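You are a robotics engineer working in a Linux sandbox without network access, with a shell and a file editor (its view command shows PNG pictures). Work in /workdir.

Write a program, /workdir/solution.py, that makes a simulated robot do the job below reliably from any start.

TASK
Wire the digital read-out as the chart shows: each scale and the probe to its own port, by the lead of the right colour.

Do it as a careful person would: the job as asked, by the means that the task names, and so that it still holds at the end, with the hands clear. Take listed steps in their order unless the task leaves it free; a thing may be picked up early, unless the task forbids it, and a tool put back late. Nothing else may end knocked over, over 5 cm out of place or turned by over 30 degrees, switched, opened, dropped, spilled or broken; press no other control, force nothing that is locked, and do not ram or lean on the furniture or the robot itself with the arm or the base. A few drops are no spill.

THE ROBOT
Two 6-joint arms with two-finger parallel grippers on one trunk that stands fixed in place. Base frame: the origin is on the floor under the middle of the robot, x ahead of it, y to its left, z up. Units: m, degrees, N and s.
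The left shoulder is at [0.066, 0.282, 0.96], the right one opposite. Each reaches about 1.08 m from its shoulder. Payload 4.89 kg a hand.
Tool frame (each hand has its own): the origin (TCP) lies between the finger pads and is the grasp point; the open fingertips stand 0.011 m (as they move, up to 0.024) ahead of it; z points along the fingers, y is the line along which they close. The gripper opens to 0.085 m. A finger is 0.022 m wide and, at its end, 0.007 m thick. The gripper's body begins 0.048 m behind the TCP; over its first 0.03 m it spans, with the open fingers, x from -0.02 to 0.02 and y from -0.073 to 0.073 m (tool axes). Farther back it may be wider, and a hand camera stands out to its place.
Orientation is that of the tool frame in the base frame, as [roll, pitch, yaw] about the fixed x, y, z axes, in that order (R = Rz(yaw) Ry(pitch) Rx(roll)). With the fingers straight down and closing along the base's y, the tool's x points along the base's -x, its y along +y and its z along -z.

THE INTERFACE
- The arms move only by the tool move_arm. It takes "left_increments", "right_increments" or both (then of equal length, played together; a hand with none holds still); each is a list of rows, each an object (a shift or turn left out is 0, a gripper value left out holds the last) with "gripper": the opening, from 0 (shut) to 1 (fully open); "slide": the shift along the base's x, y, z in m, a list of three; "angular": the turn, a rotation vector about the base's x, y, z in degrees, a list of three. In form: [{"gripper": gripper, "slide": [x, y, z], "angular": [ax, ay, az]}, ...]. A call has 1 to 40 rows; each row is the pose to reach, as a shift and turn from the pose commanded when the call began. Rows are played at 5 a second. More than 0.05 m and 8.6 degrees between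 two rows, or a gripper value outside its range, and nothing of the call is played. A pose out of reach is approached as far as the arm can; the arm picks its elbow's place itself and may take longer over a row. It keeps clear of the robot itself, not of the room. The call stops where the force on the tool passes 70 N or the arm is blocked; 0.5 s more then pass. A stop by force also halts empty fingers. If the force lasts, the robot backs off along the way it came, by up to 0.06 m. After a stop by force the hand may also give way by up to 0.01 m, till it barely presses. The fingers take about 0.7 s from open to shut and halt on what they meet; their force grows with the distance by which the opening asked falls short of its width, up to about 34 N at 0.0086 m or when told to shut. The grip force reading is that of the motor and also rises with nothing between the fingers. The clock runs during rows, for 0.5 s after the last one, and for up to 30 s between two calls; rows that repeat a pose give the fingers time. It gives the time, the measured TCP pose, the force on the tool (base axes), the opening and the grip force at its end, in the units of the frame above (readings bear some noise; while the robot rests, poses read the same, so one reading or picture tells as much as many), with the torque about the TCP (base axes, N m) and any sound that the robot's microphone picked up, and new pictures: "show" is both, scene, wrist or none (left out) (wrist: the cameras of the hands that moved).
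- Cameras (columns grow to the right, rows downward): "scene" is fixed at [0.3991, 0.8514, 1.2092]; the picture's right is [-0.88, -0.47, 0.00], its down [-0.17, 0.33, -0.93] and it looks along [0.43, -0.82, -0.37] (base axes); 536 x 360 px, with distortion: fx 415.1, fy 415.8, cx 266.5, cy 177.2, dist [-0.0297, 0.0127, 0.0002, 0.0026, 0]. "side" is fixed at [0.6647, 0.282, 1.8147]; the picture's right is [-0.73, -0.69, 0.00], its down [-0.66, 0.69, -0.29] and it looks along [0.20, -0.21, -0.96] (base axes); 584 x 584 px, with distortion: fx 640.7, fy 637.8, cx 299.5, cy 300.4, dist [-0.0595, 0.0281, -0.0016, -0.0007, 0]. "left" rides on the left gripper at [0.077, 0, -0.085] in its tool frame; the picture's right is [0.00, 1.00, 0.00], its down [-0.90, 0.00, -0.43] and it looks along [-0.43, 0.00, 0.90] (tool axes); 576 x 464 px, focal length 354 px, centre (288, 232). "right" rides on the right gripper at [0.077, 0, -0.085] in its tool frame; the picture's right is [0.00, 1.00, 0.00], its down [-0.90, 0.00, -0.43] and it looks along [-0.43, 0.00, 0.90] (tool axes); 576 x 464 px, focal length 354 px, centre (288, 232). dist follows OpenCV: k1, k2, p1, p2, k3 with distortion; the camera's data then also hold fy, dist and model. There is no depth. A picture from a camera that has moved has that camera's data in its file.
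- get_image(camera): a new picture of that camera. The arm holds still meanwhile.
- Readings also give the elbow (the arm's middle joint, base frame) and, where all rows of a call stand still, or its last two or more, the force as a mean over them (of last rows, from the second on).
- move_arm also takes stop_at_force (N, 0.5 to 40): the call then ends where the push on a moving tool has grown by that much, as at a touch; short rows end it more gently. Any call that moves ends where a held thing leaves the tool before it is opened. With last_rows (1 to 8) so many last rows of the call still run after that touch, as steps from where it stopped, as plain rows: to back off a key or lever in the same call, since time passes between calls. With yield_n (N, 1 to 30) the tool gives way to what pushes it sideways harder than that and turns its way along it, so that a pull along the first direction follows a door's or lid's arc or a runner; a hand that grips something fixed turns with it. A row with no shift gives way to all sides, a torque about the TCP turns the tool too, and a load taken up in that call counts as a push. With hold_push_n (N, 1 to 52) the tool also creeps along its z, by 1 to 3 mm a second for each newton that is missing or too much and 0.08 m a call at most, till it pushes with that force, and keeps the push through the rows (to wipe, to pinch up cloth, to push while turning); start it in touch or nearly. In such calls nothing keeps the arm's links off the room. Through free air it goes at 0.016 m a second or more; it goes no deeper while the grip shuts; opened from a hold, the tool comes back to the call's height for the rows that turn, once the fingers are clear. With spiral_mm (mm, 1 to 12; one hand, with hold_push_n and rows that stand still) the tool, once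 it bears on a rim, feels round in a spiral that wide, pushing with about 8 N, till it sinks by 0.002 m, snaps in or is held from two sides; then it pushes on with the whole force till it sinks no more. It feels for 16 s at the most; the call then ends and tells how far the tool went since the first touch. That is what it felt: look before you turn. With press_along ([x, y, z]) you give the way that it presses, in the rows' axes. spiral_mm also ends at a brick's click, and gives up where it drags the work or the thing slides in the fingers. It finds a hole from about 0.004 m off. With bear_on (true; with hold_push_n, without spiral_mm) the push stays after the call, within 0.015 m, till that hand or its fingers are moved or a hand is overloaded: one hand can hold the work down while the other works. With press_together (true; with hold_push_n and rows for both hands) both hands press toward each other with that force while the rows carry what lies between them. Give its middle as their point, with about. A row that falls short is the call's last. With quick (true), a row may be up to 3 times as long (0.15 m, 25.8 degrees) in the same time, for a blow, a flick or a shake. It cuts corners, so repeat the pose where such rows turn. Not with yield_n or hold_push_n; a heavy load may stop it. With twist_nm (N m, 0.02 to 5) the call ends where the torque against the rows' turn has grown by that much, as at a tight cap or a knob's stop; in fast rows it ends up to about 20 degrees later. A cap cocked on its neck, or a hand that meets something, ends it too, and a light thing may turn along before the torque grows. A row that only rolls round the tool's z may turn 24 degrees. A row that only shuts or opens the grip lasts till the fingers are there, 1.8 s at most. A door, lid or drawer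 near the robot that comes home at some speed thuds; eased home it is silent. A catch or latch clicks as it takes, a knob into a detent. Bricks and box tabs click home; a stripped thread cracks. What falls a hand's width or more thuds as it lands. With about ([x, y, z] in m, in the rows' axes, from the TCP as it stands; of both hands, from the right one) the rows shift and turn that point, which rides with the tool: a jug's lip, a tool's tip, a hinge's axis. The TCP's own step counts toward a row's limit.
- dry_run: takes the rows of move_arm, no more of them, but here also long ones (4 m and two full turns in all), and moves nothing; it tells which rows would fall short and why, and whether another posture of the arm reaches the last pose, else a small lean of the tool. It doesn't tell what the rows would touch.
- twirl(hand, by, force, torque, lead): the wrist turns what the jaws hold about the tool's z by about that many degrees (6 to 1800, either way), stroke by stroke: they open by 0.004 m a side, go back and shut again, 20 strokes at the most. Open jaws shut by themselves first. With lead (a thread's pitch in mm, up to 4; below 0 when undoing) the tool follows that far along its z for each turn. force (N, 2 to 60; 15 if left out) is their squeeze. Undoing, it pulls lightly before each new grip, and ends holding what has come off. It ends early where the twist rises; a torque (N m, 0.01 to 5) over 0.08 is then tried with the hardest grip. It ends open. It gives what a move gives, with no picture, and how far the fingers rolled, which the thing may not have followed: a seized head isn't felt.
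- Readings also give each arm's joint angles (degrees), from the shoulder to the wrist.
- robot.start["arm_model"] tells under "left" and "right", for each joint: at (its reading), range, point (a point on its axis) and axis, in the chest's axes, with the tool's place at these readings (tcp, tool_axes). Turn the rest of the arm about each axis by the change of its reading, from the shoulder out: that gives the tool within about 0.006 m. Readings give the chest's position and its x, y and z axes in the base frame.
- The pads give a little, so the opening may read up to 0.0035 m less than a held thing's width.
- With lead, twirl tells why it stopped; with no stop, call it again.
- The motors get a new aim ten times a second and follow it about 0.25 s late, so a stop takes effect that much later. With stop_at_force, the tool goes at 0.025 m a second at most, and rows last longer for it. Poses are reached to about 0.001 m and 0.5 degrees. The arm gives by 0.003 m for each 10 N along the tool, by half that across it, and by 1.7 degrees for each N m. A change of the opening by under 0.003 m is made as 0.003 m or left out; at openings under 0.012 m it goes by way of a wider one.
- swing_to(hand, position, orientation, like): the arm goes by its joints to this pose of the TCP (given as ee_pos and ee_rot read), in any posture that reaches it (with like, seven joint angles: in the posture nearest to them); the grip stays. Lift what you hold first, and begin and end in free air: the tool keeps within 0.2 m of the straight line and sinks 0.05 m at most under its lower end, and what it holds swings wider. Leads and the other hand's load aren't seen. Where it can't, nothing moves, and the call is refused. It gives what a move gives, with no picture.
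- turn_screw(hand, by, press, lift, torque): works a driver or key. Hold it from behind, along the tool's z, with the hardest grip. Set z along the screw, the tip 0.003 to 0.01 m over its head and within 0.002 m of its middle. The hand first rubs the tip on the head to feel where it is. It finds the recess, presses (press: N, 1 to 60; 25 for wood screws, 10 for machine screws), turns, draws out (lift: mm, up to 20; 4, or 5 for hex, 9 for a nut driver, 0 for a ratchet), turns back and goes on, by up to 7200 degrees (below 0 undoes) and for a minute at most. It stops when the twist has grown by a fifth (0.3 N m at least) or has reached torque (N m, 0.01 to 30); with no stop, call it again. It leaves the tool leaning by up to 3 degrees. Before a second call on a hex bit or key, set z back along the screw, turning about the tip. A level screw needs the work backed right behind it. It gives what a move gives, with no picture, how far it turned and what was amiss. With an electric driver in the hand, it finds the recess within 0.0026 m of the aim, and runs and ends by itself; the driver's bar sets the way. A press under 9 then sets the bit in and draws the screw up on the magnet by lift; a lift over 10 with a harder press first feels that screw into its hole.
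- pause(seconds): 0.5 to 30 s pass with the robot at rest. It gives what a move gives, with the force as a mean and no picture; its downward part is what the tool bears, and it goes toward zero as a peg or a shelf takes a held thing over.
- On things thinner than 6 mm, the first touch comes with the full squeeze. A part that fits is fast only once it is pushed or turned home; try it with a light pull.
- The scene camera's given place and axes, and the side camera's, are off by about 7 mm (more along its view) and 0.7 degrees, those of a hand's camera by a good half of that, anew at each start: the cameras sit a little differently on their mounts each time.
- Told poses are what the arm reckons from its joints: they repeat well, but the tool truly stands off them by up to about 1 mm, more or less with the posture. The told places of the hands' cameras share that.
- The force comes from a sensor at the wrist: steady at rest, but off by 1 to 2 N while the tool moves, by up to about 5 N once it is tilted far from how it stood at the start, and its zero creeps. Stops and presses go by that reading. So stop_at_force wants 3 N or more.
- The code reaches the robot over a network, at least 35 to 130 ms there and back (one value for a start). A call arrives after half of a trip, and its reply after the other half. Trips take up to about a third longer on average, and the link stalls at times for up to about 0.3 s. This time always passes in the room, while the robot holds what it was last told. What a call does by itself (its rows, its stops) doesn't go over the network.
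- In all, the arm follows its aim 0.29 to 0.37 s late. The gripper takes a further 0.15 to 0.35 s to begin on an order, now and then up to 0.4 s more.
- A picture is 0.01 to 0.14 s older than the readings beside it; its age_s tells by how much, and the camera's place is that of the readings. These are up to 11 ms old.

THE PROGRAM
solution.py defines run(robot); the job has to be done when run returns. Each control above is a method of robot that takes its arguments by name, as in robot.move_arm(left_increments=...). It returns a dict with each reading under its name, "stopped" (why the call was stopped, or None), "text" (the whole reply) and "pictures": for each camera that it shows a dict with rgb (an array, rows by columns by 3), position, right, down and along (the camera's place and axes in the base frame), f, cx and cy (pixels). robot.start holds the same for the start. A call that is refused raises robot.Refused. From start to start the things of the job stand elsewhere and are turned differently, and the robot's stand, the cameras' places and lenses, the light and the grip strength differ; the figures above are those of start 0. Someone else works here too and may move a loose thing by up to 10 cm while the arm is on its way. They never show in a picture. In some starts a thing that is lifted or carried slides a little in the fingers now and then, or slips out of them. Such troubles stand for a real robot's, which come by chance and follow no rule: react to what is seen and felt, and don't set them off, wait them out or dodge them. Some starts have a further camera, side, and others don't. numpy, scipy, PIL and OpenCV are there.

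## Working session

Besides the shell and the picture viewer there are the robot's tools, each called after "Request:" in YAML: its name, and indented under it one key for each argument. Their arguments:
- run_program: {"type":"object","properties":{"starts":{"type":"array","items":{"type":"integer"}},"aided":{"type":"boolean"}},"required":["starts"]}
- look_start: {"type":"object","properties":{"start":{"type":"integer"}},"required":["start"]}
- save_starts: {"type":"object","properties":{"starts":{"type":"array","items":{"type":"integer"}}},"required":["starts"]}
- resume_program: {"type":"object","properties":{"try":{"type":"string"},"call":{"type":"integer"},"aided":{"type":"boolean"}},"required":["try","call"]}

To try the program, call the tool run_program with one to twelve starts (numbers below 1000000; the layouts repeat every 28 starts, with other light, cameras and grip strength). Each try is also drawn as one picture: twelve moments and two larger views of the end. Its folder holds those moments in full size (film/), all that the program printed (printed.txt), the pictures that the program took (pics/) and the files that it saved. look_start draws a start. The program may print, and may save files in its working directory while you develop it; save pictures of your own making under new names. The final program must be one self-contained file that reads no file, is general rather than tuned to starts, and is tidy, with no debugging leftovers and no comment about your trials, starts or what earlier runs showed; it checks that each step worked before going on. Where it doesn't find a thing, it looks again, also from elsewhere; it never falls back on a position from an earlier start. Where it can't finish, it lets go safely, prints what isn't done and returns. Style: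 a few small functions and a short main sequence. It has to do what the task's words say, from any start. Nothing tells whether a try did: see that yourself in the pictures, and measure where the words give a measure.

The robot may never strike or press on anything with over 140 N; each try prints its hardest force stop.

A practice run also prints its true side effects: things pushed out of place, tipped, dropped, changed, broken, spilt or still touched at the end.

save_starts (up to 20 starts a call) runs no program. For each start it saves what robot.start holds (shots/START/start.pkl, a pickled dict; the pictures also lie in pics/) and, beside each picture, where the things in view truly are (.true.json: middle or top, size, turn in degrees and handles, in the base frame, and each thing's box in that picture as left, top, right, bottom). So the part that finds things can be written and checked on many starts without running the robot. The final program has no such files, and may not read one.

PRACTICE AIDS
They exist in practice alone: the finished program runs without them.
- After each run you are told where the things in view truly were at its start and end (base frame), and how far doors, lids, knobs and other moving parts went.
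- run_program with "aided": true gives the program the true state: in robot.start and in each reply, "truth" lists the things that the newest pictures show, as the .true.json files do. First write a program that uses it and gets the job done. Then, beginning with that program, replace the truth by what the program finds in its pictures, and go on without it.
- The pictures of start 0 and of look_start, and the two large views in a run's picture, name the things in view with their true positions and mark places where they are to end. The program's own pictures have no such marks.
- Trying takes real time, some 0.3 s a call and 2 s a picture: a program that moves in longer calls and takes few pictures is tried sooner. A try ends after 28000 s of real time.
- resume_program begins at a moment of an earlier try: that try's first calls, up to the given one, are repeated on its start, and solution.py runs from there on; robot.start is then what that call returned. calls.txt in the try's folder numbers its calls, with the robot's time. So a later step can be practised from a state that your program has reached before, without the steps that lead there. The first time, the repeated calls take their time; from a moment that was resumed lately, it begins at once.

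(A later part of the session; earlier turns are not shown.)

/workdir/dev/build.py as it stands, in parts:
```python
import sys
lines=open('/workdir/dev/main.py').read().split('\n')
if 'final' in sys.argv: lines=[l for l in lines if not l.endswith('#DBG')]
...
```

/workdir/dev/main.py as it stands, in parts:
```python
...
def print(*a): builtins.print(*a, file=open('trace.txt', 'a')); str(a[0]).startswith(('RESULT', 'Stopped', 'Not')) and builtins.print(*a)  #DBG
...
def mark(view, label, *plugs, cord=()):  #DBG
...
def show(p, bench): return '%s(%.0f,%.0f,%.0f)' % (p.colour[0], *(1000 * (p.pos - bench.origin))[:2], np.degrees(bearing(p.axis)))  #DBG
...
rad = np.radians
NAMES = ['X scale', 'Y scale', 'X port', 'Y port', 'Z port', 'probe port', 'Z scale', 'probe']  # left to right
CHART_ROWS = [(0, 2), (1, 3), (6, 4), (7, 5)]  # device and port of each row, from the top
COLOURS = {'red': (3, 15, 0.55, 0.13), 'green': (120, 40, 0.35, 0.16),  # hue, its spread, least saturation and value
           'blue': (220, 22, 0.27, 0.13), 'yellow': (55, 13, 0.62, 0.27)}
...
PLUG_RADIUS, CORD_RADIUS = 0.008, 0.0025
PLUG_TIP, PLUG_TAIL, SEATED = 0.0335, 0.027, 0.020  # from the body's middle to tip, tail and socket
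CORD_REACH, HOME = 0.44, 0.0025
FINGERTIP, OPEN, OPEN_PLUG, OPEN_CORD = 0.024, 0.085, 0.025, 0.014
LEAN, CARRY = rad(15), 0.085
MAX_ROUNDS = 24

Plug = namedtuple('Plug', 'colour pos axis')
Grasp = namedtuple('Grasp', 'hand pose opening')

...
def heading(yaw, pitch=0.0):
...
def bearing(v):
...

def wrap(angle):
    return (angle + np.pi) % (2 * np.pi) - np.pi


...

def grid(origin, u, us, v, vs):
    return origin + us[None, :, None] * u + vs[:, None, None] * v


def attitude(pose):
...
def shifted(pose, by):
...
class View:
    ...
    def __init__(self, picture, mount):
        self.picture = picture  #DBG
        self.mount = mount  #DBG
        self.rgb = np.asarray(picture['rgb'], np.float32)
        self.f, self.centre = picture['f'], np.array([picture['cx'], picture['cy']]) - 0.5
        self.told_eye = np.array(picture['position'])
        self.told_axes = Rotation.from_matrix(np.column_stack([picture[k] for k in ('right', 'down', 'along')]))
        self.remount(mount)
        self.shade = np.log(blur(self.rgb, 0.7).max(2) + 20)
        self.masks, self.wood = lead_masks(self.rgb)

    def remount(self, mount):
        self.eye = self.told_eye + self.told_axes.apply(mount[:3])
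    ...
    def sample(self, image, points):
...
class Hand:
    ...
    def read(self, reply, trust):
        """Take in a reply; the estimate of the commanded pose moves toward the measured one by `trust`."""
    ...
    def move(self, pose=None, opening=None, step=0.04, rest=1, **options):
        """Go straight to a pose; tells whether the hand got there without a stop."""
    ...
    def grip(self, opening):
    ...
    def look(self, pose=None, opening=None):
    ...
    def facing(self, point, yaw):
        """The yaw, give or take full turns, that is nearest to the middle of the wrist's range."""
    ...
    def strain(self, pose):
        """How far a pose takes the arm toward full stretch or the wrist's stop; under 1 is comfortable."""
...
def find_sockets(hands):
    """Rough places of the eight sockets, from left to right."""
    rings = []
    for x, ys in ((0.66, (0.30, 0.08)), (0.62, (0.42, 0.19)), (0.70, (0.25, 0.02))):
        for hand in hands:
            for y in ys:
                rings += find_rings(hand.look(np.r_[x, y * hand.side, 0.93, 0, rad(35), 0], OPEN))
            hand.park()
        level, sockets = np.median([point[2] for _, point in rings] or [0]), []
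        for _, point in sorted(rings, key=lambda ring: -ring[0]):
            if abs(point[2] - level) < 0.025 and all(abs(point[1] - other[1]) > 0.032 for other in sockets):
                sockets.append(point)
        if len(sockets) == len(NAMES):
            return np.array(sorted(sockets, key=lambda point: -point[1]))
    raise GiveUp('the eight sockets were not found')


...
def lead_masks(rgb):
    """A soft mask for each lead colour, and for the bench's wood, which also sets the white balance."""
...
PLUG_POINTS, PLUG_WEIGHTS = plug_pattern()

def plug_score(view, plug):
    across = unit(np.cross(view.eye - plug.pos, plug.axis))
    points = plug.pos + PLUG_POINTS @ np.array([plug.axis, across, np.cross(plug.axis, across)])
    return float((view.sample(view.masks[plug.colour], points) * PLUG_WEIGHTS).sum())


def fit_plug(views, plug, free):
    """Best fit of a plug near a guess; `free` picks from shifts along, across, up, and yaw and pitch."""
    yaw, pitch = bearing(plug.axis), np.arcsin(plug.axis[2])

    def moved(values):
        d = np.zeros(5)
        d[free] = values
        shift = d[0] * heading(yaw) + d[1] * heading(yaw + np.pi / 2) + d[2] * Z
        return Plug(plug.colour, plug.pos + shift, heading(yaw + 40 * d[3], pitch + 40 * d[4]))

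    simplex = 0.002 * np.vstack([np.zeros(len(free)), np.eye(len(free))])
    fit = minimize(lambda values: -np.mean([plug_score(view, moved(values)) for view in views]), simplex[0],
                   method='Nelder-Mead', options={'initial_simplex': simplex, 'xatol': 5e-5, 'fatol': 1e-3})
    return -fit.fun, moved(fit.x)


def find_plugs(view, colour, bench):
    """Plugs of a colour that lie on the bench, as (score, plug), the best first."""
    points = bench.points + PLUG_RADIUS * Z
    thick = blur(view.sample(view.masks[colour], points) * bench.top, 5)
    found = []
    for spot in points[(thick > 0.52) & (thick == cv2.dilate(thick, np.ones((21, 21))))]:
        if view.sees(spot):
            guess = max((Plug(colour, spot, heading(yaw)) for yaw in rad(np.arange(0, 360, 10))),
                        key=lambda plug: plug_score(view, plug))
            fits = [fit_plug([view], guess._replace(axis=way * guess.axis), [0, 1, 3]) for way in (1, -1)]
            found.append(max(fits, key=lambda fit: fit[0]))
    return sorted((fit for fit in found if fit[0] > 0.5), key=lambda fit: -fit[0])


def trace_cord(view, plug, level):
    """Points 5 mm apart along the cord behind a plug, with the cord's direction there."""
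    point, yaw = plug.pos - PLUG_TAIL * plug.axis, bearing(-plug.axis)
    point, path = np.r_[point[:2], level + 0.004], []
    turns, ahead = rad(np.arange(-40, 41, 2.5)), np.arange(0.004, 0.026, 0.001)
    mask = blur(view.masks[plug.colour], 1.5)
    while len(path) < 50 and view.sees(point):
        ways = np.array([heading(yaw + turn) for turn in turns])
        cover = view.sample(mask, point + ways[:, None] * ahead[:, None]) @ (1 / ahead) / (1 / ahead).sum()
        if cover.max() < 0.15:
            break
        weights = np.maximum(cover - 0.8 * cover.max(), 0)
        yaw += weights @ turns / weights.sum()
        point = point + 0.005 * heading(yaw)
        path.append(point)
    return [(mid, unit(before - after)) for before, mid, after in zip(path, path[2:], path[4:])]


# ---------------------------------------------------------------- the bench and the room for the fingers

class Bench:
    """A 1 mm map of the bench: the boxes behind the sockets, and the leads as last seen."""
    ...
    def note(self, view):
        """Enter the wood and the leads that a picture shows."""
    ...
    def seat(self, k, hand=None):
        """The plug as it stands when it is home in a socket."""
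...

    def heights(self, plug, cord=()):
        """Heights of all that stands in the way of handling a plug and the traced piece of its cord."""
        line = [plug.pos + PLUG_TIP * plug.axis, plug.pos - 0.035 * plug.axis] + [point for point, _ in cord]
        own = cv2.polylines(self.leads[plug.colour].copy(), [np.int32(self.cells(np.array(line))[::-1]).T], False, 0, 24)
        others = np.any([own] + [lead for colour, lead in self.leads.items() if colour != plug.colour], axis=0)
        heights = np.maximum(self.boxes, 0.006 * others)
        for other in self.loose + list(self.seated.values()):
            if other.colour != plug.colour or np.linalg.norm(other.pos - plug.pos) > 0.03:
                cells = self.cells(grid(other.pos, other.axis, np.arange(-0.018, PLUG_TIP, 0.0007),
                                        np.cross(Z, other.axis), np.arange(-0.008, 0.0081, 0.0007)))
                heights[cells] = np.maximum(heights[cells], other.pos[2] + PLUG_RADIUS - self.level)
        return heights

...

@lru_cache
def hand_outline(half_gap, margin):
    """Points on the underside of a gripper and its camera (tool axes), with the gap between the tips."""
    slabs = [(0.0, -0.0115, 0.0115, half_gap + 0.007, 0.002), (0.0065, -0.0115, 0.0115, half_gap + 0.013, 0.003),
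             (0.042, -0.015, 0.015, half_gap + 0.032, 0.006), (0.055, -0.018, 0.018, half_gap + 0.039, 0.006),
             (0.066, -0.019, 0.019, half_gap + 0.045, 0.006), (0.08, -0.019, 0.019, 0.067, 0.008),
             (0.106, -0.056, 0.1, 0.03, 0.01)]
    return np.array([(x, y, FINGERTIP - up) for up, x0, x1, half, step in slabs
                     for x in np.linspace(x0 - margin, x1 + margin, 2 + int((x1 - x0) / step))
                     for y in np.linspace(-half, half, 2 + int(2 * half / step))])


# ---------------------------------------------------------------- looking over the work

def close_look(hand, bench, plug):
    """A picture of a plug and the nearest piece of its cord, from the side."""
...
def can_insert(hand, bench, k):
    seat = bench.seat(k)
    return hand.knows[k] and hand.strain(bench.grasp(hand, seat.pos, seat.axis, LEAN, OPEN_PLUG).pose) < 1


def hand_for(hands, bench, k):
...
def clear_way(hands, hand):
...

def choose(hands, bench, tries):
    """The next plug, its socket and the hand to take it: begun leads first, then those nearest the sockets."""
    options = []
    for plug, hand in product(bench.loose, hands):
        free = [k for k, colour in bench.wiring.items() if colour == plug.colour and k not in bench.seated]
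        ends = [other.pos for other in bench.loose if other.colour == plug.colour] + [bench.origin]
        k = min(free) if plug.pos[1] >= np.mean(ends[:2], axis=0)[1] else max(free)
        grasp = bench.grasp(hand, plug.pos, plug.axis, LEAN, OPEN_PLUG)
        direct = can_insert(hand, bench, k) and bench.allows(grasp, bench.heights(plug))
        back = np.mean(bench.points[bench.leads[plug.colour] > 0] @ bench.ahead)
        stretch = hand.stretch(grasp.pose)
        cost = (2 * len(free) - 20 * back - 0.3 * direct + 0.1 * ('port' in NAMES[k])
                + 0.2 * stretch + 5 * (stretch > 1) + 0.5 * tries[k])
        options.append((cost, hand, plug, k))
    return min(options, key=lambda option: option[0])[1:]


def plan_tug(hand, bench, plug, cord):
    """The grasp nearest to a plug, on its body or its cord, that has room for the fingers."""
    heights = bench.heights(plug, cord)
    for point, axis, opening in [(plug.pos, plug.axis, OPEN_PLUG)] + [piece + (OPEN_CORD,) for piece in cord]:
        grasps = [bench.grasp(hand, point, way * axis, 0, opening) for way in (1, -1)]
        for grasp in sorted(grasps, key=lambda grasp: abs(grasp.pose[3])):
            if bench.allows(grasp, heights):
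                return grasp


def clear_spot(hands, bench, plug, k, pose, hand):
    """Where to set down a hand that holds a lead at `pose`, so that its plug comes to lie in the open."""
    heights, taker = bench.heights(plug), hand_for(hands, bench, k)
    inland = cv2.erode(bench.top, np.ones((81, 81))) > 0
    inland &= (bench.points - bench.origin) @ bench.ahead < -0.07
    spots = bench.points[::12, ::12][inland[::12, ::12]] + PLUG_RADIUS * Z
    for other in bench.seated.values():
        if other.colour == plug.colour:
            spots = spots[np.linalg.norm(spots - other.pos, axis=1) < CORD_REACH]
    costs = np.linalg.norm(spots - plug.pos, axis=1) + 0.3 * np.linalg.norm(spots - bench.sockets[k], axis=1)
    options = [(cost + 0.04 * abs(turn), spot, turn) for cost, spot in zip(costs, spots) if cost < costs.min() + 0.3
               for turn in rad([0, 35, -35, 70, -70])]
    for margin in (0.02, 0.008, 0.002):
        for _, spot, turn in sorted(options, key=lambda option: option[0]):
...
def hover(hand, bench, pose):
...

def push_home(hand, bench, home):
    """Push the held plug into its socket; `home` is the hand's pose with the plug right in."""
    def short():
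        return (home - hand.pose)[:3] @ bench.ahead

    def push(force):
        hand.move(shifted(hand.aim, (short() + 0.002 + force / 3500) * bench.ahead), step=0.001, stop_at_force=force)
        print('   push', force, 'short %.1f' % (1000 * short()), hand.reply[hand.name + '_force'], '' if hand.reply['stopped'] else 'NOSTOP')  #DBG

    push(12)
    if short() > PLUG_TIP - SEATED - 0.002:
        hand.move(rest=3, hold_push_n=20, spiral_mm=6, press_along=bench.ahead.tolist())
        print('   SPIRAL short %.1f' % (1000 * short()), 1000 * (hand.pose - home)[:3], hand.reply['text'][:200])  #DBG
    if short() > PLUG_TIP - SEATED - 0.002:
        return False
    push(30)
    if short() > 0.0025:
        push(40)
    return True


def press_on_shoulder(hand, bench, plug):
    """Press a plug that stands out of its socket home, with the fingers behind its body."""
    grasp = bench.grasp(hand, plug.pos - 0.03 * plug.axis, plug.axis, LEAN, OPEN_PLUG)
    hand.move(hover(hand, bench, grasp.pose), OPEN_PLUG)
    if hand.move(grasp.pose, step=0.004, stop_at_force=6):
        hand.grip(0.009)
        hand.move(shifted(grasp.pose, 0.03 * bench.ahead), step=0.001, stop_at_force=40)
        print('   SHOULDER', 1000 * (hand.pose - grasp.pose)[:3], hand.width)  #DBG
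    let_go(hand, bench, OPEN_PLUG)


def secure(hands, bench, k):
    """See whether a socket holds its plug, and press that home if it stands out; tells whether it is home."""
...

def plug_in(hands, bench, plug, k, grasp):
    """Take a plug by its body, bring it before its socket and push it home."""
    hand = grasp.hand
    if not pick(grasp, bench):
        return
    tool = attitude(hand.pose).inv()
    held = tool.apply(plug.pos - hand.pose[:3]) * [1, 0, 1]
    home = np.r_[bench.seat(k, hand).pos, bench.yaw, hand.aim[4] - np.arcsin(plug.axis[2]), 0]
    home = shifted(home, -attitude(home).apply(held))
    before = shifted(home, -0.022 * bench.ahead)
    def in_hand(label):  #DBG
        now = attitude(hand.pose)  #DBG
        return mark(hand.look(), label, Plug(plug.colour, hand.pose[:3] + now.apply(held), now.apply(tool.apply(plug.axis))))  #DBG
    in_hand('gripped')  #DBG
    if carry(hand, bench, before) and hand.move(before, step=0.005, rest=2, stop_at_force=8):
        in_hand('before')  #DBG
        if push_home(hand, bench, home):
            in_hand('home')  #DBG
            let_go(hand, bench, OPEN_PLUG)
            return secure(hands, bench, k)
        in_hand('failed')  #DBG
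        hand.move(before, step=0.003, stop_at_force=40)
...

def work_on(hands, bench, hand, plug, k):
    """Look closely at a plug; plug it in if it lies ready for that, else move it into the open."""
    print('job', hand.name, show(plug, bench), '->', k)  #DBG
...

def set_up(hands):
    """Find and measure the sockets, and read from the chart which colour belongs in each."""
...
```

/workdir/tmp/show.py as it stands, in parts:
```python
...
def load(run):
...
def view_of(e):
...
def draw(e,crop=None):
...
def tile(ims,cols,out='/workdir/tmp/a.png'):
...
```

View /workdir/tmp/a.png

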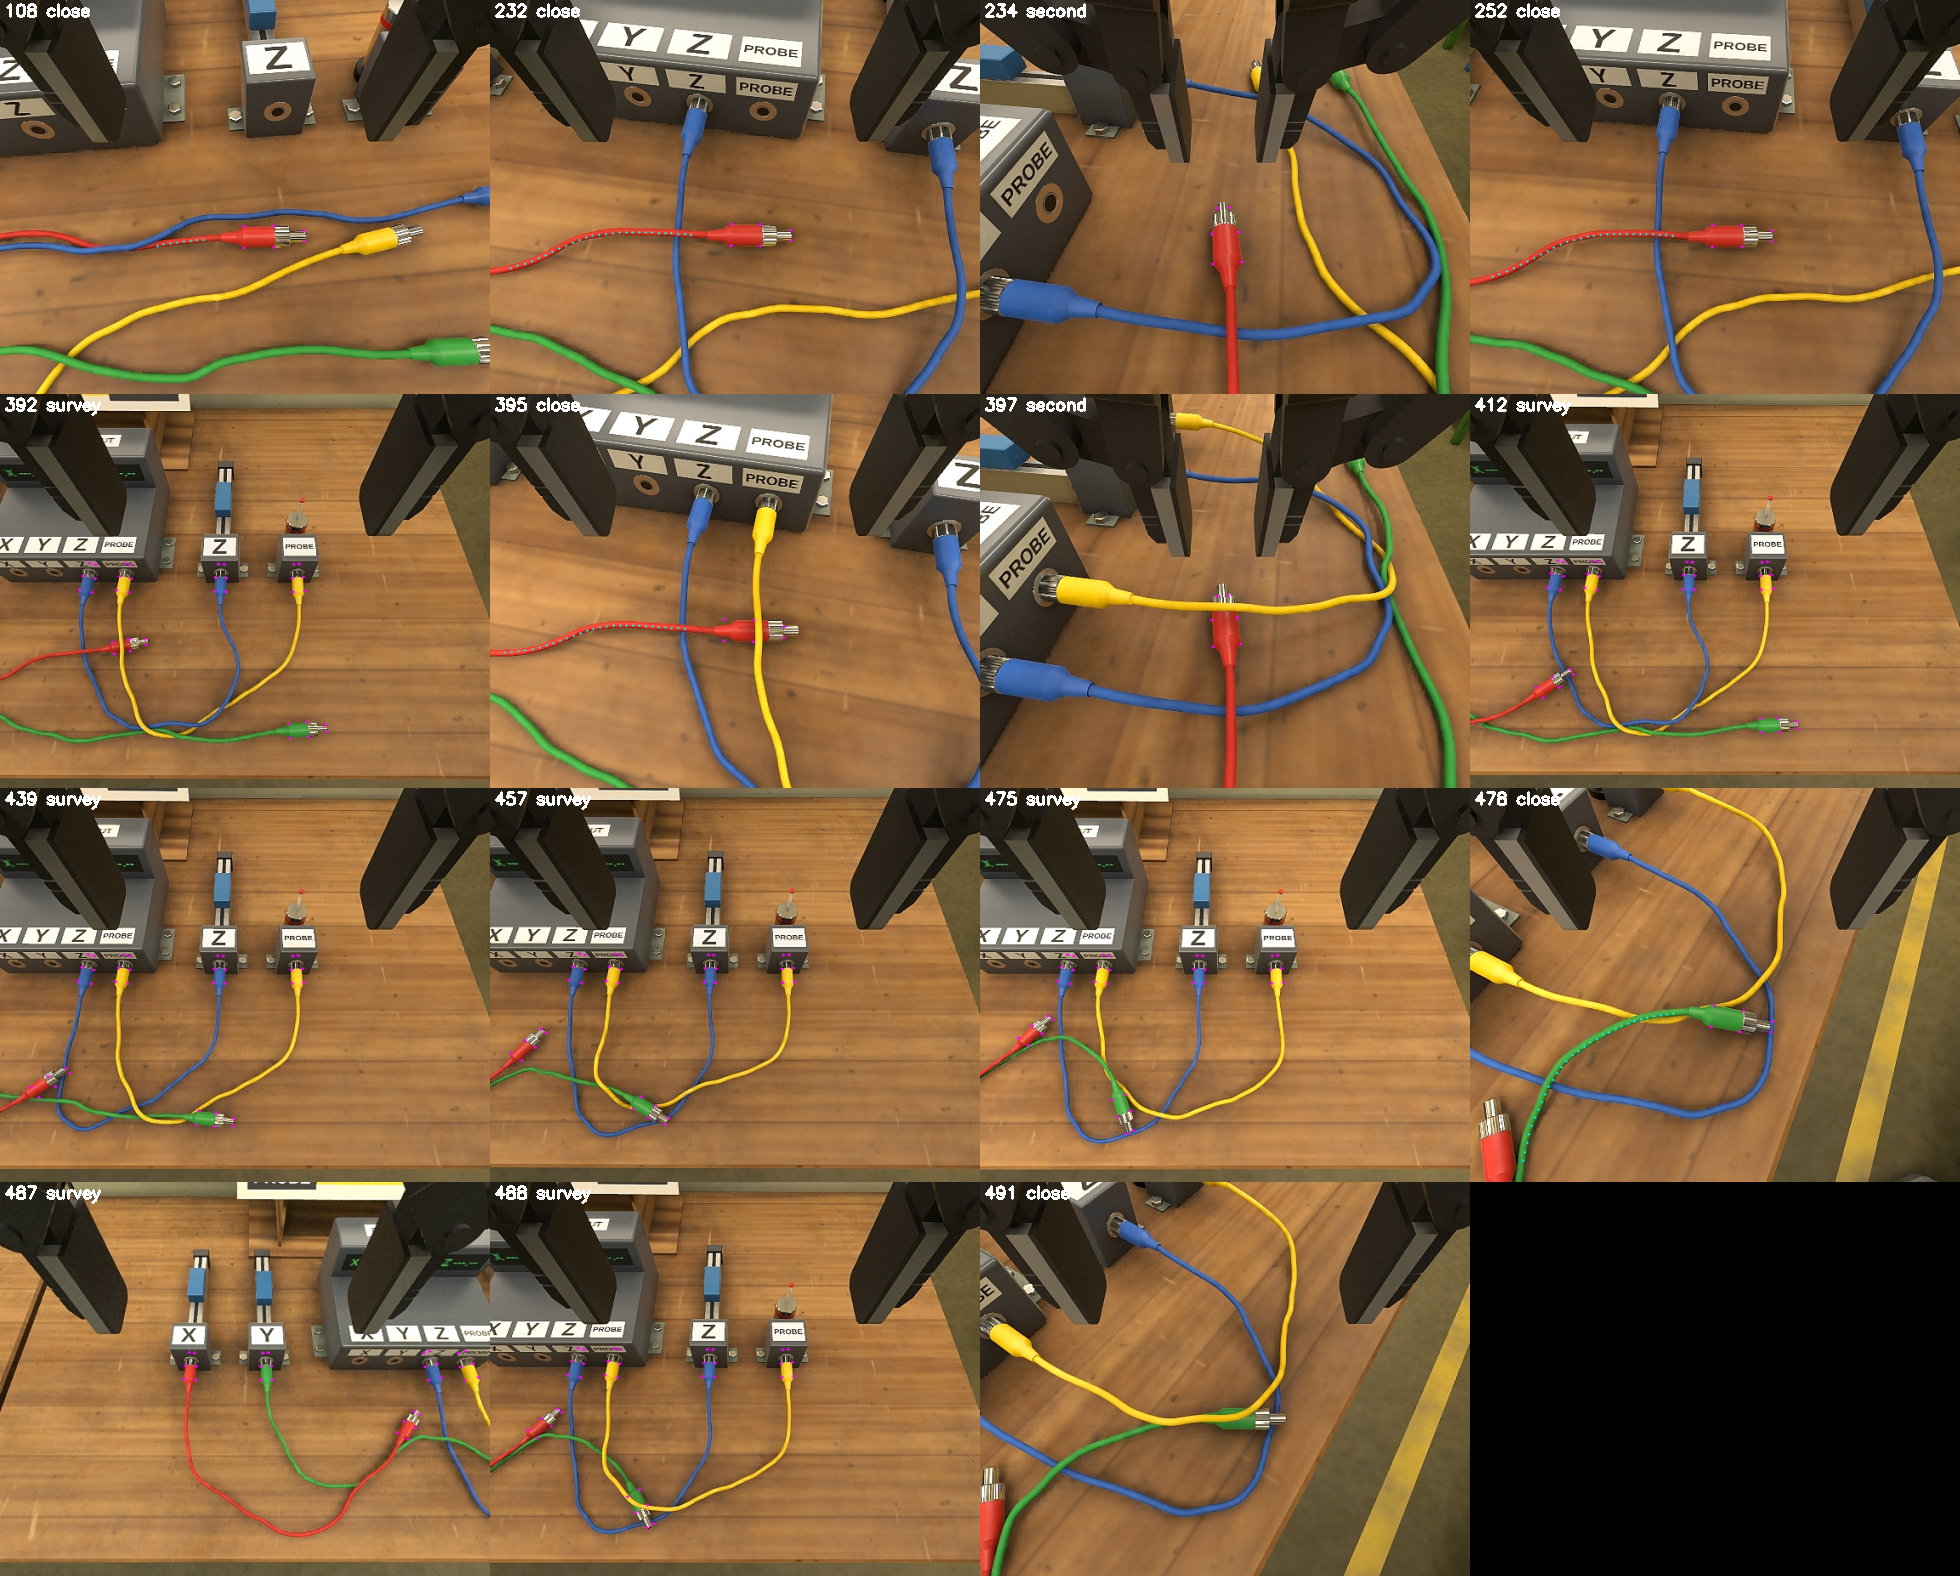

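```bash
cd /workdir && cat > tmp/t5.py <<'EOF'
import sys; sys.path.insert(0,'/workdir/tmp')
from show import *
ims=[]
for run in sys.argv[1:]:
    log,_=load(run)
    for e in log:
        if e['label'] in ('gripped','before','home'):
            v=view_of(e); p=Plug(*e['plugs'][0])
            s0=plug_score(v,p); s1,f1=fit_plug([v],p,[0,1]); s2,f2=fit_plug([v],p,[0,1,2,4])
            if e['label']=='gripped': print('\n'+p.colour[0],end=' ')
            print('| %.2f %.2f al %4.1f / %.2f al %4.1f up %4.1f pi %4.1f'%(s0,s1,1000*(f1.pos-p.pos)@p.axis,s2,1000*(f2.pos-p.pos)@p.axis,1000*(f2.pos-p.pos)[2],np.degrees(np.arcsin(f2.axis[2])-np.arcsin(p.axis[2]))),end=' ')
            if e['label']=='before':
                m=np.uint8(np.clip(v.masks[p.colour],0,1)*255)[::-1,::-1][80:280,238:338]
                ims.append(cv2.resize(np.hstack([draw(e,(80,280,238,338)),np.dstack([m]*3)]),None,fx=1.4,fy=1.4))
tile(ims,7)
EOF
python tmp/t5.py 010_start0 010_start1
```

```text
b | 0.89 0.92 al -1.3 / 0.95 al  5.0 up -4.9 pi  5.7 | 0.78 0.81 al -1.0 / 0.84 al  6.4 up -6.1 pi 12.6 | 0.75 0.79 al -1.3 / 0.84 al  6.6 up -6.5 pi 19.7 
b | 0.85 0.91 al -0.8 / 0.92 al  0.9 up -1.1 pi -1.3 | 0.75 0.78 al -1.5 / 0.82 al  7.3 up -6.5 pi  8.8 | 0.61 0.66 al -1.7 / 0.71 al 13.5 up -11.6 pi 25.7 
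y | 0.88 0.88 al -0.8 / 0.92 al -2.7 up  0.9 pi  9.8 | 0.90 0.93 al -1.6 / 0.94 al  0.3 up -1.9 pi  7.5 | 0.79 0.81 al -1.3 / 0.86 al  0.8 up -2.2 pi 15.4 
y | 0.77 0.83 al -2.1 / 0.85 al -6.2 up  3.2 pi -0.9 | 0.75 0.80 al -1.9 / 0.82 al  9.6 up -8.6 pi 11.5 | 0.58 0.65 al -2.3 / 0.69 al 12.1 up -10.8 pi 28.7 
r | 0.90 0.91 al -0.9 / 0.92 al -1.4 up  0.0 pi  7.0 | 0.82 0.84 al -1.1 / 0.89 al  4.5 up -4.8 pi 15.9 | 0.86 0.90 al -1.6 / 0.94 al  5.9 up -6.4 pi 17.8 
r | 0.92 0.92 al -0.5 / 0.94 al -3.1 up  1.6 pi  2.9 | 0.87 0.87 al -0.0 / 0.89 al  3.1 up -2.2 pi -2.1 | 0.81 0.83 al -0.3 / 0.84 al  1.9 up -1.6 pi  0.6 
g | 0.87 0.89 al -0.8 / 0.92 al -3.9 up  2.1 pi  5.2 | 0.92 0.93 al -0.6 / 0.94 al  1.6 up -2.1 pi  6.2 | 0.63 0.67 al -2.0 / 0.75 al  1.6 up -0.1 pi 59.1 
g | 0.89 0.92 al -1.3 / 0.94 al -1.0 up -0.7 pi  8.7 | 0.91 0.93 al -1.1 / 0.94 al  0.0 up -1.1 pi  4.9 | 0.77 0.81 al -1.7 / 0.84 al  0.2 up -2.0 pi 14.2 
b | 0.83 0.89 al -1.2 / 0.91 al  2.1 up -2.9 pi  8.2 | 0.75 0.78 al -1.5 / 0.84 al  7.1 up -7.0 pi 16.5 | 0.73 0.77 al -1.5 / 0.84 al 10.1 up -9.6 pi 29.4 
b | 0.89 0.93 al -0.3 / 0.95 al  2.3 up -2.2 pi  5.5 | 0.75 0.77 al  0.0 / 0.84 al  6.5 up -5.3 pi 16.9 | 0.66 0.68 al  0.2 / 0.78 al  9.4 up -6.4 pi 41.9 
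r | 0.91 0.92 al -0.7 / 0.94 al -1.2 up  0.1 pi  6.4 | 0.85 0.90 al -0.8 / 0.92 al  2.2 up -2.6 pi  8.4 | 0.84 0.90 al -2.2 / 0.93 al  0.5 up -2.6 pi 12.4 
y | 0.83 0.87 al  0.2 / 0.89 al -0.8 up  0.3 pi  6.3 | 0.82 0.84 al  0.4 / 0.89 al  7.9 up -6.0 pi 22.3 | 0.58 0.61 al -0.5 / 0.72 al  6.7 up -5.1 pi 36.4 
y | 0.86 0.88 al -0.5 / 0.90 al -0.7 up -0.6 pi 12.4 | 0.86 0.93 al -1.2 / 0.95 al  1.3 up -2.3 pi  8.8 | 0.75 0.80 al -1.8 / 0.85 al  0.8 up -2.6 pi 15.1 
g | 0.86 0.90 al -0.7 / 0.92 al -0.1 up -1.0 pi  9.0 | 0.85 0.90 al -1.7 / 0.93 al  3.9 up -4.6 pi 12.2 | 0.64 0.69 al -1.5 / 0.76 al  3.5 up -4.4 pi 23.8 
```

View /workdir/tmp/a.png

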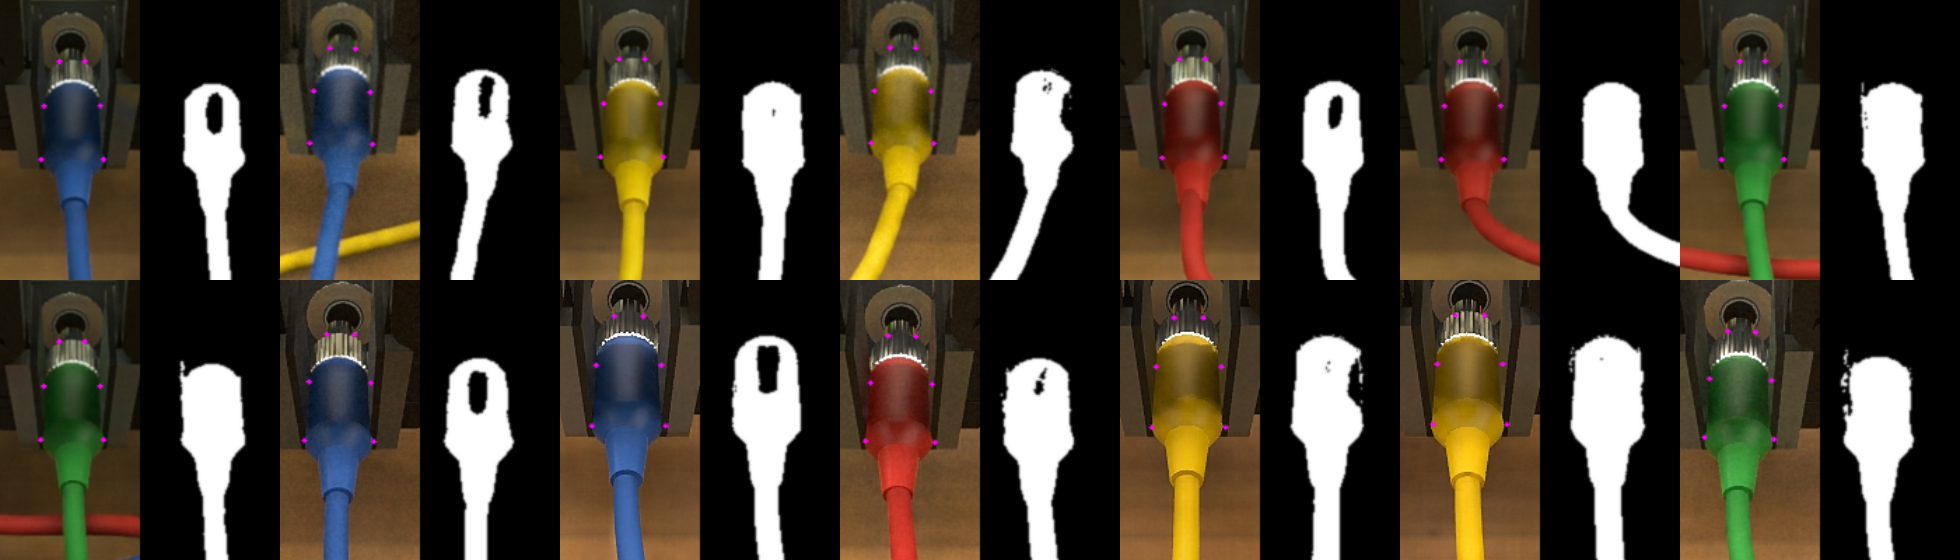

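```bash
cd /workdir && cp dev/main.py dev/v1.py && python - <<'EOF'
s=open('dev/main.py').read()
def cut(a,b,new):
    global s
    i=s.index(a); j=s.index(b,i); s=s[:i]+new+s[j:]
def rep(a,b):
    global s
    assert a in s, a
    s=s.replace(a,b)

rep("PLUG_TIP, PLUG_TAIL, SEATED = 0.0335, 0.027, 0.020","PLUG_TIP, PLUG_TAIL, SEATED = 0.0345, 0.027, 0.0222")
rep("CORD_REACH, HOME = 0.44, 0.0025","CORD_REACH, HOME = 0.44, 0.002")
rep("0.085, 0.025, 0.014","0.085, 0.023, 0.014")
rep("MAX_ROUNDS = 24","MAX_ROUNDS = 30")
rep("Grasp = namedtuple('Grasp', 'hand pose opening')","Grasp = namedtuple('Grasp', 'hand pose opening thickness')")
rep('''def wrap(angle):''','''def slope(v):
    return np.arcsin(v[2])


def wrap(angle):''')
rep('''def grid(origin''','''def apart(a, b):
    """Distance as seen from above."""
    return np.linalg.norm(a[..., :2] - b[..., :2], axis=-1)


def grid(origin''')
rep("yaw, pitch = bearing(plug.axis), np.arcsin(plug.axis[2])","yaw, pitch = bearing(plug.axis), slope(plug.axis)")
rep('''        self.masks, self.wood = lead_masks(self.rgb)
''','''        self.masks, self.wood = lead_masks(self.rgb)
        self.leads = sum(self.masks.values())
''')
rep('''def plug_score(view, plug):
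''','''def plug_score(view, plug):
    """How well a plug fits a picture, up to 1; a part that another lead may hide counts half."""
''')
rep('''    return float((view.sample(view.masks[plug.colour], points) * PLUG_WEIGHTS).sum())
''','''    own = view.sample(view.masks[plug.colour], points)
    hidden = (view.sample(view.leads, points) - own) * (PLUG_WEIGHTS > 0)
    return float(((own + 0.5 * hidden) * PLUG_WEIGHTS).sum())
''')
rep("(thick > 0.52)","(thick > 0.47)")
rep("if fit[0] > 0.5), key","if fit[0] > 0.58), key")
cut("def trace_cord(view","# ---------------------------------------------------------------- the bench and","")
cut("    def heights(self, plug, cord=()):","@lru_cache",'''    def cord(self, plug):
        """Points along the cord behind a plug, each with the cord's direction there."""
        cells = self.points[self.leads[plug.colour] > 0] + CORD_RADIUS * Z
        path, left = [plug.pos - PLUG_TAIL * plug.axis], apart(cells, plug.pos) > PLUG_TAIL
        while left.any() and len(path) < 45:
            nearest = cells[left][apart(cells[left], path[-1]).argmin()]
            path.append(cells[apart(cells, nearest) < 0.007].mean(0))
            left &= apart(cells, nearest) > 0.005
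        return [(mid, heading(bearing(before - after))) for before, mid, after in zip(path, path[2:], path[4:])
                if 0.012 < apart(before, after) < 0.03]

    def heights(self, plug, cord=()):
        """Heights of all that stands in the way of handling a plug and the given piece of its cord."""
        own = self.leads[plug.colour].copy()
        for point in [plug.pos + d * plug.axis for d in np.arange(-0.035, 0.02, 0.005)] + [point for point, _ in cord]:
            cv2.circle(own, tuple(map(int, self.cells(point)[::-1])), 12, 0, -1)
        others = np.any([own] + [lead for colour, lead in self.leads.items() if colour != plug.colour], axis=0)
        heights = np.maximum(self.boxes, 0.006 * others)
        for other in self.loose + list(self.seated.values()):
            if other.colour != plug.colour or apart(other.pos, plug.pos) > 0.03:
                cells = self.cells(grid(other.pos, other.axis, np.arange(-0.018, PLUG_TIP, 0.0007),
                                        np.cross(Z, other.axis), np.arange(-0.008, 0.0081, 0.0007)))
                heights[cells] = np.maximum(heights[cells], other.pos[2] + PLUG_RADIUS - self.level)
        return heights

    def grasp(self, hand, point, axis, lean=LEAN, roll=0.0, radius=PLUG_RADIUS, opening=OPEN_PLUG):
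        """The grasp that has a round thing between the pads, with the fingertips level with its underside."""
        pose = np.r_[point, hand.facing(point, bearing(axis)), lean + slope(axis), roll]
        x, y, along = attitude(pose).as_matrix().T
        corner = 0.011 * abs(x[2]) + (opening / 2 + 0.007) * abs(y[2])
        deeper = (corner - radius + (0.0008 if lean else -0.0003)) / along[2]
        return Grasp(hand, shifted(pose, (deeper - FINGERTIP) * along), opening, 2 * radius)

    def allows(self, grasp, heights):
        """Whether the hand reaches a grasp and has room there."""
        points = grasp.pose[:3] + attitude(grasp.pose).apply(hand_outline(grasp.opening / 2))
        room = (heights[self.cells(points)] <= np.maximum(points[:, 2] - self.level, 0)).all()
        return room and grasp.hand.strain(grasp.pose) < 1


''')
cut("@lru_cache","# ---------------------------------------------------------------- looking over",'''@lru_cache
def hand_outline(half_gap):
    """Points on the underside of a gripper and its camera (tool axes), with the gap between the tips."""
    slabs = [(0.0, -0.012, 0.012, half_gap + 0.008, 0.002), (0.0065, -0.012, 0.012, half_gap + 0.0135, 0.003),
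             (0.042, -0.016, 0.016, half_gap + 0.0325, 0.006), (0.055, -0.019, 0.019, half_gap + 0.0395, 0.006),
             (0.066, -0.02, 0.02, half_gap + 0.0455, 0.006), (0.08, -0.02, 0.02, 0.067, 0.008),
             (0.106, -0.056, 0.1, 0.03, 0.01)]
    return np.array([(x, y, FINGERTIP - up) for up, x0, x1, half, step in slabs
                     for x in np.linspace(x0, x1, 2 + int((x1 - x0) / step))
                     for y in np.linspace(-half, half, 2 + int(2 * half / step))])


''')
rep('''        for hand in hands:
            place = bench.origin - back''','''        for hand in sorted(hands, key=lambda hand: hand.side * hand.pose[1]):
            place = bench.origin - back''')
rep("seat.pos, seat.axis, LEAN, OPEN_PLUG).pose)","seat.pos, seat.axis).pose)")
cut("def choose(","def push_home(",'''def choose(hands, bench, tries):
    """The next plug, its socket and the hand to take it, such that no cord comes to lie over loose plugs."""
    options = []
    for plug, hand in product(bench.loose, hands):
        free = [k for k, colour in bench.wiring.items() if colour == plug.colour and k not in bench.seated]
        ends = [other.pos for other in bench.loose if other.colour == plug.colour] + [bench.origin]
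        k = min(free) if plug.pos[1] >= np.mean(ends[:2], axis=0)[1] else max(free)
        grasp = bench.grasp(hand, plug.pos, plug.axis)
        direct = can_insert(hand, bench, k) and bench.allows(grasp, bench.heights(plug))
        covered = sum(abs(other.pos - bench.sockets[k])[1] < 0.05 for other in bench.loose if other is not plug)
        stretch = hand.stretch(grasp.pose)
        cost = (covered + 1.5 * ('port' not in NAMES[k]) - 0.3 * direct + abs(plug.pos - bench.origin)[1]
                + 0.2 * stretch + 5 * (stretch > 1) + 0.5 * max(tries[k] - 1, 0))
        options.append((cost, hand, plug, k))
    return min(options, key=lambda option: option[0])[1:]


def tug_grasps(hand, bench, plug):
    """The grasps on a plug's body and along its cord that have room for the fingers, the nearest first."""
    cord = bench.cord(plug)
    heights, flat = bench.heights(plug, cord), heading(bearing(plug.axis))
    places = [(plug.pos + d * flat, flat, rad(roll), PLUG_RADIUS, OPEN_PLUG)
              for roll in (0, 10, -10, 20, -20) for d in (0, 0.008, -0.008, 0.016)]
    places += [(point, axis, 0, CORD_RADIUS, opening) for point, axis in cord for opening in (OPEN_PLUG, OPEN_CORD)]
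    grasps = [bench.grasp(hand, point, way * axis, 0, *rest)
              for point, axis, *rest in places for way in sorted((1, -1), key=lambda way: -way * axis[0])]
    return [grasp for grasp in grasps if bench.allows(grasp, heights)]


def clear_spot(hands, bench, plug, k, grasp):
    """Where to set down a hand that holds a lead so that its plug lies in the open, and where the plug then is."""
    heights, taker = bench.heights(plug, bench.cord(plug)), hand_for(hands, bench, k)
    clearance = 0.001 * cv2.distanceTransform(np.uint8(bench.top & (heights == 0)), cv2.DIST_L2, 3)
    spots = bench.points[::12, ::12].reshape(-1, 3) + PLUG_RADIUS * Z
    spots = spots[((spots - bench.origin) @ bench.ahead < -0.08) & (apart(spots, plug.pos) > 0.03)]
    costs = (0.1 * apart(spots, plug.pos) + 0.05 * apart(spots, bench.sockets[k])
             - np.minimum(clearance[bench.cells(spots)], 0.045))
    for other in bench.seated.values():
        if other.colour == plug.colour:
            costs += np.maximum(apart(spots, other.pos) - CORD_REACH + 0.05, 0)
    options = [(costs[i] + 0.01 * abs(turn), spots[i], turn) for i in np.argsort(costs)[:400]
               for turn in rad([0, 35, -35, 70, -70])]
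    for _, spot, turn in sorted(options, key=lambda option: option[0]):
        spin = Rotation.from_rotvec(turn * Z)
        goal = grasp.pose + [0, 0, 0, turn, 0, 0]
        goal[:2] = (spot + spin.apply(grasp.pose[:3] - plug.pos))[:2]
        retake = bench.grasp(taker, spot, spin.apply(heading(bearing(plug.axis))), opening=0.04)
        if (taker.strain(retake.pose) < 0.95 and bench.allows(retake, heights) and clearance[bench.cells(goal[:3])] > 0
                and bench.allows(grasp._replace(pose=shifted(goal, 0.007 * Z)), heights)):
            return goal, spot
    return grasp.pose, plug.pos


# ---------------------------------------------------------------- handling

def raised(pose, bench, height=CARRY):
    return np.r_[pose[:2], bench.level + FINGERTIP + height, pose[3:]]


def pick(grasp, bench):
    """Go down on a plug or cord and shut the fingers; tells whether it is between them."""
    hand = grasp.hand
    hand.move(raised(grasp.pose, bench), grasp.opening)
    hand.move(shifted(grasp.pose, 0.02 * Z), step=0.02, rest=0)
    hand.move(grasp.pose, step=0.002, rest=2, stop_at_force=6)
    if hand.pose[2] < grasp.pose[2] + 0.002:
        hand.grip(0)
        print('   gripped %.1f' % (1000 * hand.width), 'off', (1000 * (hand.pose - grasp.pose)[:3]).round(1), hand.reply[hand.name + '_force'], hand.reply[hand.name + '_grasp_force'])  #DBG
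        if -0.0035 < hand.width - grasp.thickness < 0.0015:
            return True
    print('   PICK FAILED', mark(hand.look(), 'pickfail'))  #DBG
    let_go(hand, bench)
    return False


def let_go(hand, bench):
    hand.grip(max(hand.width + 0.007, OPEN_CORD))
    hand.move(raised(hand.aim, bench, 0.12), step=0.015)


def carry(hand, bench, goal):
    """Lift what is held and take it to a pose, stopping at once where the cord pulls."""
    return all(hand.move(pose, step=0.015, rest=0, stop_at_force=7) and hand.width > 0.001
               for pose in (raised(hand.aim, bench), goal))


def lay_down(hand, bench, pose):
    hand.move(shifted(pose, 0.003 * Z), step=0.005, stop_at_force=6)
    let_go(hand, bench)


def tug(hands, hand, bench, plug, k, tries):
    """Move a plug that cannot be taken where it lies into the open; a repeated try takes hold elsewhere."""
    grasps = tug_grasps(hand, bench, plug)
    if not grasps:
        print('   NO TUG GRASP')  #DBG
        return
    grasp = grasps[7 * max(tries - 2, 0) % len(grasps)]
    goal, spot = clear_spot(hands, bench, plug, k, grasp)
    hanging = apart(grasp.pose, plug.pos)
    print('   tug at %.0f mm, roll %.0f, by' % (1000 * hanging, np.degrees(grasp.pose[5])), (1000 * (goal - grasp.pose)[:2]).round(), np.degrees(goal[3] - grasp.pose[3]).round())  #DBG
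    if pick(grasp, bench):
        over = raised(np.r_[(goal[:3] + spot) / 2, goal[3:]], bench, CARRY + 0.5 * hanging)
        there = carry(hand, bench, over)
        mark(hand.look(), 'tug')  #DBG
        lay_down(hand, bench, goal if there else np.r_[hand.aim[:2], goal[2], hand.aim[3:]])


''')
cut("def plug_in(","def set_up(",'''def slide_in_hand(hand, held):
    """How far along its axis the held plug (tool axes) is from where it should be, or None if it is not seen."""
    view, tool = hand.look(), attitude(hand.pose)
    plug = Plug(held.colour, hand.pose[:3] + tool.apply(held.pos), tool.apply(held.axis))
    score, fit = fit_plug([view], plug, [0, 1])
    print('   in hand %.2f %.1f' % (score, 1000 * (fit.pos - plug.pos) @ plug.axis), mark(view, 'hand', fit))  #DBG
    if score > 0.6 and hand.width > PLUG_RADIUS and np.linalg.norm(fit.pos - plug.pos) < 0.007:
        return (fit.pos - plug.pos) @ plug.axis


def plug_in(hand, bench, plug, k):
    """Take a plug by its body, bring it before its socket and push it in; tells whether it went in."""
    grasp = bench.grasp(hand, plug.pos, plug.axis)
    if not pick(grasp, bench):
        return False
    tool = attitude(hand.pose).inv()
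    held = Plug(plug.colour, tool.apply(plug.pos - hand.pose[:3]) * [1, 0, 1], tool.apply(plug.axis))
    home = np.r_[bench.seat(k, hand).pos, bench.yaw, LEAN, 0]
    home = shifted(home, -attitude(home).apply(held.pos))
    before = shifted(home, -0.024 * bench.ahead)
    first = slide_in_hand(hand, held)
    if first is None or abs(first) > 0.0035:
        let_go(hand, bench)
        return False
    if carry(hand, bench, raised(before, bench)) and hand.move(before, step=0.005, stop_at_force=7):
        later = slide_in_hand(hand, held)
        if later is not None:
            if push_home(hand, bench, shifted(home, (first - later) * bench.ahead)):
                let_go(hand, bench)
                return True
            print('   PUSH FAILED', mark(hand.look(), 'failed'))  #DBG
            hand.move(before, step=0.003, stop_at_force=40)
    print('   BACK')  #DBG
    carry(hand, bench, raised(grasp.pose, bench))
    lay_down(hand, bench, np.r_[hand.aim[:2], grasp.pose[2], hand.aim[3:]])
    return False


def measure(hand, bench, plug, view):
    """A plug's place and slope from a close picture and a second one from behind it; None if they disagree."""
    views = [view, hand.look(raised(bench.grasp(hand, plug.pos, plug.axis).pose, bench), OPEN_PLUG)]
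    _, fit = fit_plug(views, plug, [0, 1, 2, 3, 4])
    print('   refit %.2f' % _, (1000 * (fit.pos - plug.pos)).round(1), 'pitch %.1f' % np.degrees(slope(fit.axis)), 'yaw %.1f' % np.degrees(wrap(bearing(fit.axis) - bearing(plug.axis))), mark(views[1], 'second', fit))  #DBG
    if fit.pos[2] < plug.pos[2] + 0.0015 and abs(slope(fit.axis)) < rad(5):
        _, fit = fit_plug(views, plug, [0, 1, 3])
    if min(plug_score(view, fit) for view in views) > 0.6:
        return fit._replace(pos=np.r_[fit.pos[:2], max(fit.pos[2], plug.pos[2])])


def work_on(hands, bench, hand, plug, k, tries):
    """Look closely at a plug; plug it in if it lies ready for that, else move it into the open."""
    def ready(plug):
        return (can_insert(hand, bench, k) and abs(slope(plug.axis)) < rad(15)
                and bench.allows(bench.grasp(hand, plug.pos, plug.axis), bench.heights(plug)))

    print('job', hand.name, show(plug, bench), '->', k)  #DBG
    clear_way(hands, hand)
    view = close_look(hand, bench, plug)
    bench.note(view)
    near = [found for _, found in find_plugs(view, plug.colour, bench) if apart(found.pos, plug.pos) < 0.025]
    plug = near[0] if near else plug
    print('   close' if near else '   NOT THERE', mark(view, 'close', plug, cord=bench.cord(plug)))  #DBG
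    measured = near and ready(plug) and measure(hand, bench, plug, view)
    if measured and ready(measured) and tries % 4:
        if plug_in(hand, bench, measured, k):
            secure(hands, bench, k)
    elif near or tries > 1:
        tug(hands, hand, bench, measured or plug, k, tries)


''')
rep("work_on(hands, bench, hand, plug, k)\n","work_on(hands, bench, hand, plug, k, tries[k])\n")
rep('''    grasp = bench.grasp(hand, plug.pos - 0.03 * plug.axis, plug.axis, LEAN, OPEN_PLUG)
    hand.move(hover(hand, bench, grasp.pose), OPEN_PLUG)''','''    grasp = bench.grasp(hand, plug.pos - 0.03 * plug.axis, plug.axis)
    hand.move(raised(grasp.pose, bench), OPEN_PLUG)''')
rep('''hand.width)  #DBG
    let_go(hand, bench, OPEN_PLUG)''','''hand.width)  #DBG
    hand.grip(OPEN_PLUG)
    hand.move(raised(hand.aim, bench, 0.12), step=0.015)''')
rep("    if short() > 0.0025:\n","    if short() > HOME:\n")
open('dev/main.py','w').write(s)
EOF
cat > tmp/t6.py <<'EOF'
# offline: replay surveys and close looks of logged runs through the new finder and planner
import sys; sys.path.insert(0,'/workdir/tmp')
from show import *
import main
main.print=lambda *a: None
class R: pass
r=R(); r.start=pickle.load(open('/workdir/shots/0/start.pkl','rb'))
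ims=[]
for run in sys.argv[1:]:
    log,socks=load(run); b=Bench(socks)
    for c,row in zip(COLOURS,CHART_ROWS): b.wiring.update(dict.fromkeys(row,c))
    hands=[Hand(r,'left'),Hand(r,'right')]
    for h in hands: h.sockets=socks; h.knows=np.arange(8)[::h.side]<6
    for e in log:
        if e['label']=='survey':
            v=view_of(e); b.note(v); ps=[Plug(*p) for p in e['plugs']]
            b.loose=[p for p in ps if p.pos[2]<b.level+0.02]; b.seated={int(np.argmin(abs(socks[:,1]-p.pos[1]))):p for p in ps if p.pos[2]>b.level+0.02}
        if e['label']=='close' and e['picture']['n'] in (98,119,188,260,72,90,108,215,395,443,461,478,491):
            v=view_of(e); b.note(v); t0=time.time()
            c=e['plugs'][0][0] if e['plugs'] else 'green'
            f=find_plugs(v,c,b); t1=time.time(); p=f[0][1]
            h=hands[int(p.pos[1]<b.origin[1])]; g=tug_grasps(h,b,p); t2=time.time()
            k=[k for k,cc in b.wiring.items() if cc==c and k not in b.seated][0]
            e=dict(e,plugs=[tuple(p)],cord=b.cord(p))
            if g:
                goal,spot=clear_spot(hands,b,p,k,g[0])
                e['plugs'].append((c,spot,p.axis))
                print(e['picture']['n'],c,[round(x[0],2) for x in f],len(g),'at %.0f roll %.0f'%(1000*apart(g[0].pose,p.pos),np.degrees(g[0].pose[5])),show(p,b),'->',(1000*(spot-b.origin)).round(),np.degrees(goal[3]-g[0].pose[3]).round(),'t %.1f %.1f %.1f'%(t1-t0,t2-t1,time.time()-t2))
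            else: print(e['picture']['n'],'none')
            ims.append(cv2.resize(draw(e),None,fx=.8,fy=.8))
tile(ims,4)
EOF
python tmp/t6.py 010_start0 010_start1; python tmp/t2.py | tail
```

```text
72 blue [np.float64(0.89)] 28 at 50 roll 0 b(-30,-332,-86) -> [ -91. -378.    8.] 0.0 t 0.1 0.0 0.0
90 red [np.float64(0.93)] 20 at 7 roll 20 r(-40,297,82) -> [-93. 306.   8.] 0.0 t 0.1 0.0 0.0
108 red [np.float64(0.93)] 2 at 11 roll 20 r(-94,-190,-94) -> [-212.  -78.    8.] 0.0 t 0.1 0.0 0.0
395 red [np.float64(0.75)] 76 at 8 roll 0 r(-101,-78,-80) -> [-92.  30.   8.] 0.0 t 0.1 0.0 0.0
478 green [np.float64(0.9)] 14 at 7 roll -20 g(-186,-127,-164) -> [-164.    6.    8.] 0.0 t 0.1 0.0 0.0
491 green [np.float64(0.67)] 12 at 99 roll 0 g(-191,-130,-146) -> [-164.    6.    8.] 0.0 t 0.1 0.0 0.0
miss 8 right green [0.687, -0.179, 0.748] [384. 268.]
false 15 left yellow 0.6 [ 0.6911 -0.2163  0.748 ] [ 11. 242.]
false 15 left yellow 0.58 [ 0.6851 -0.0587  0.748 ] [116. 238.]
false 15 right yellow 0.59 [ 0.6857 -0.2175  0.748 ] [303. 264.]
false 18 right yellow 0.6 [0.728  0.3072 0.748 ] [565. 248.]
232 [[0.6629 0.0004]
 [0.7604 0.0018]
 [0.8352 0.0053]
 [0.8665 0.0108]
 [0.8855 0.0241]] 32.79078125953674
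```

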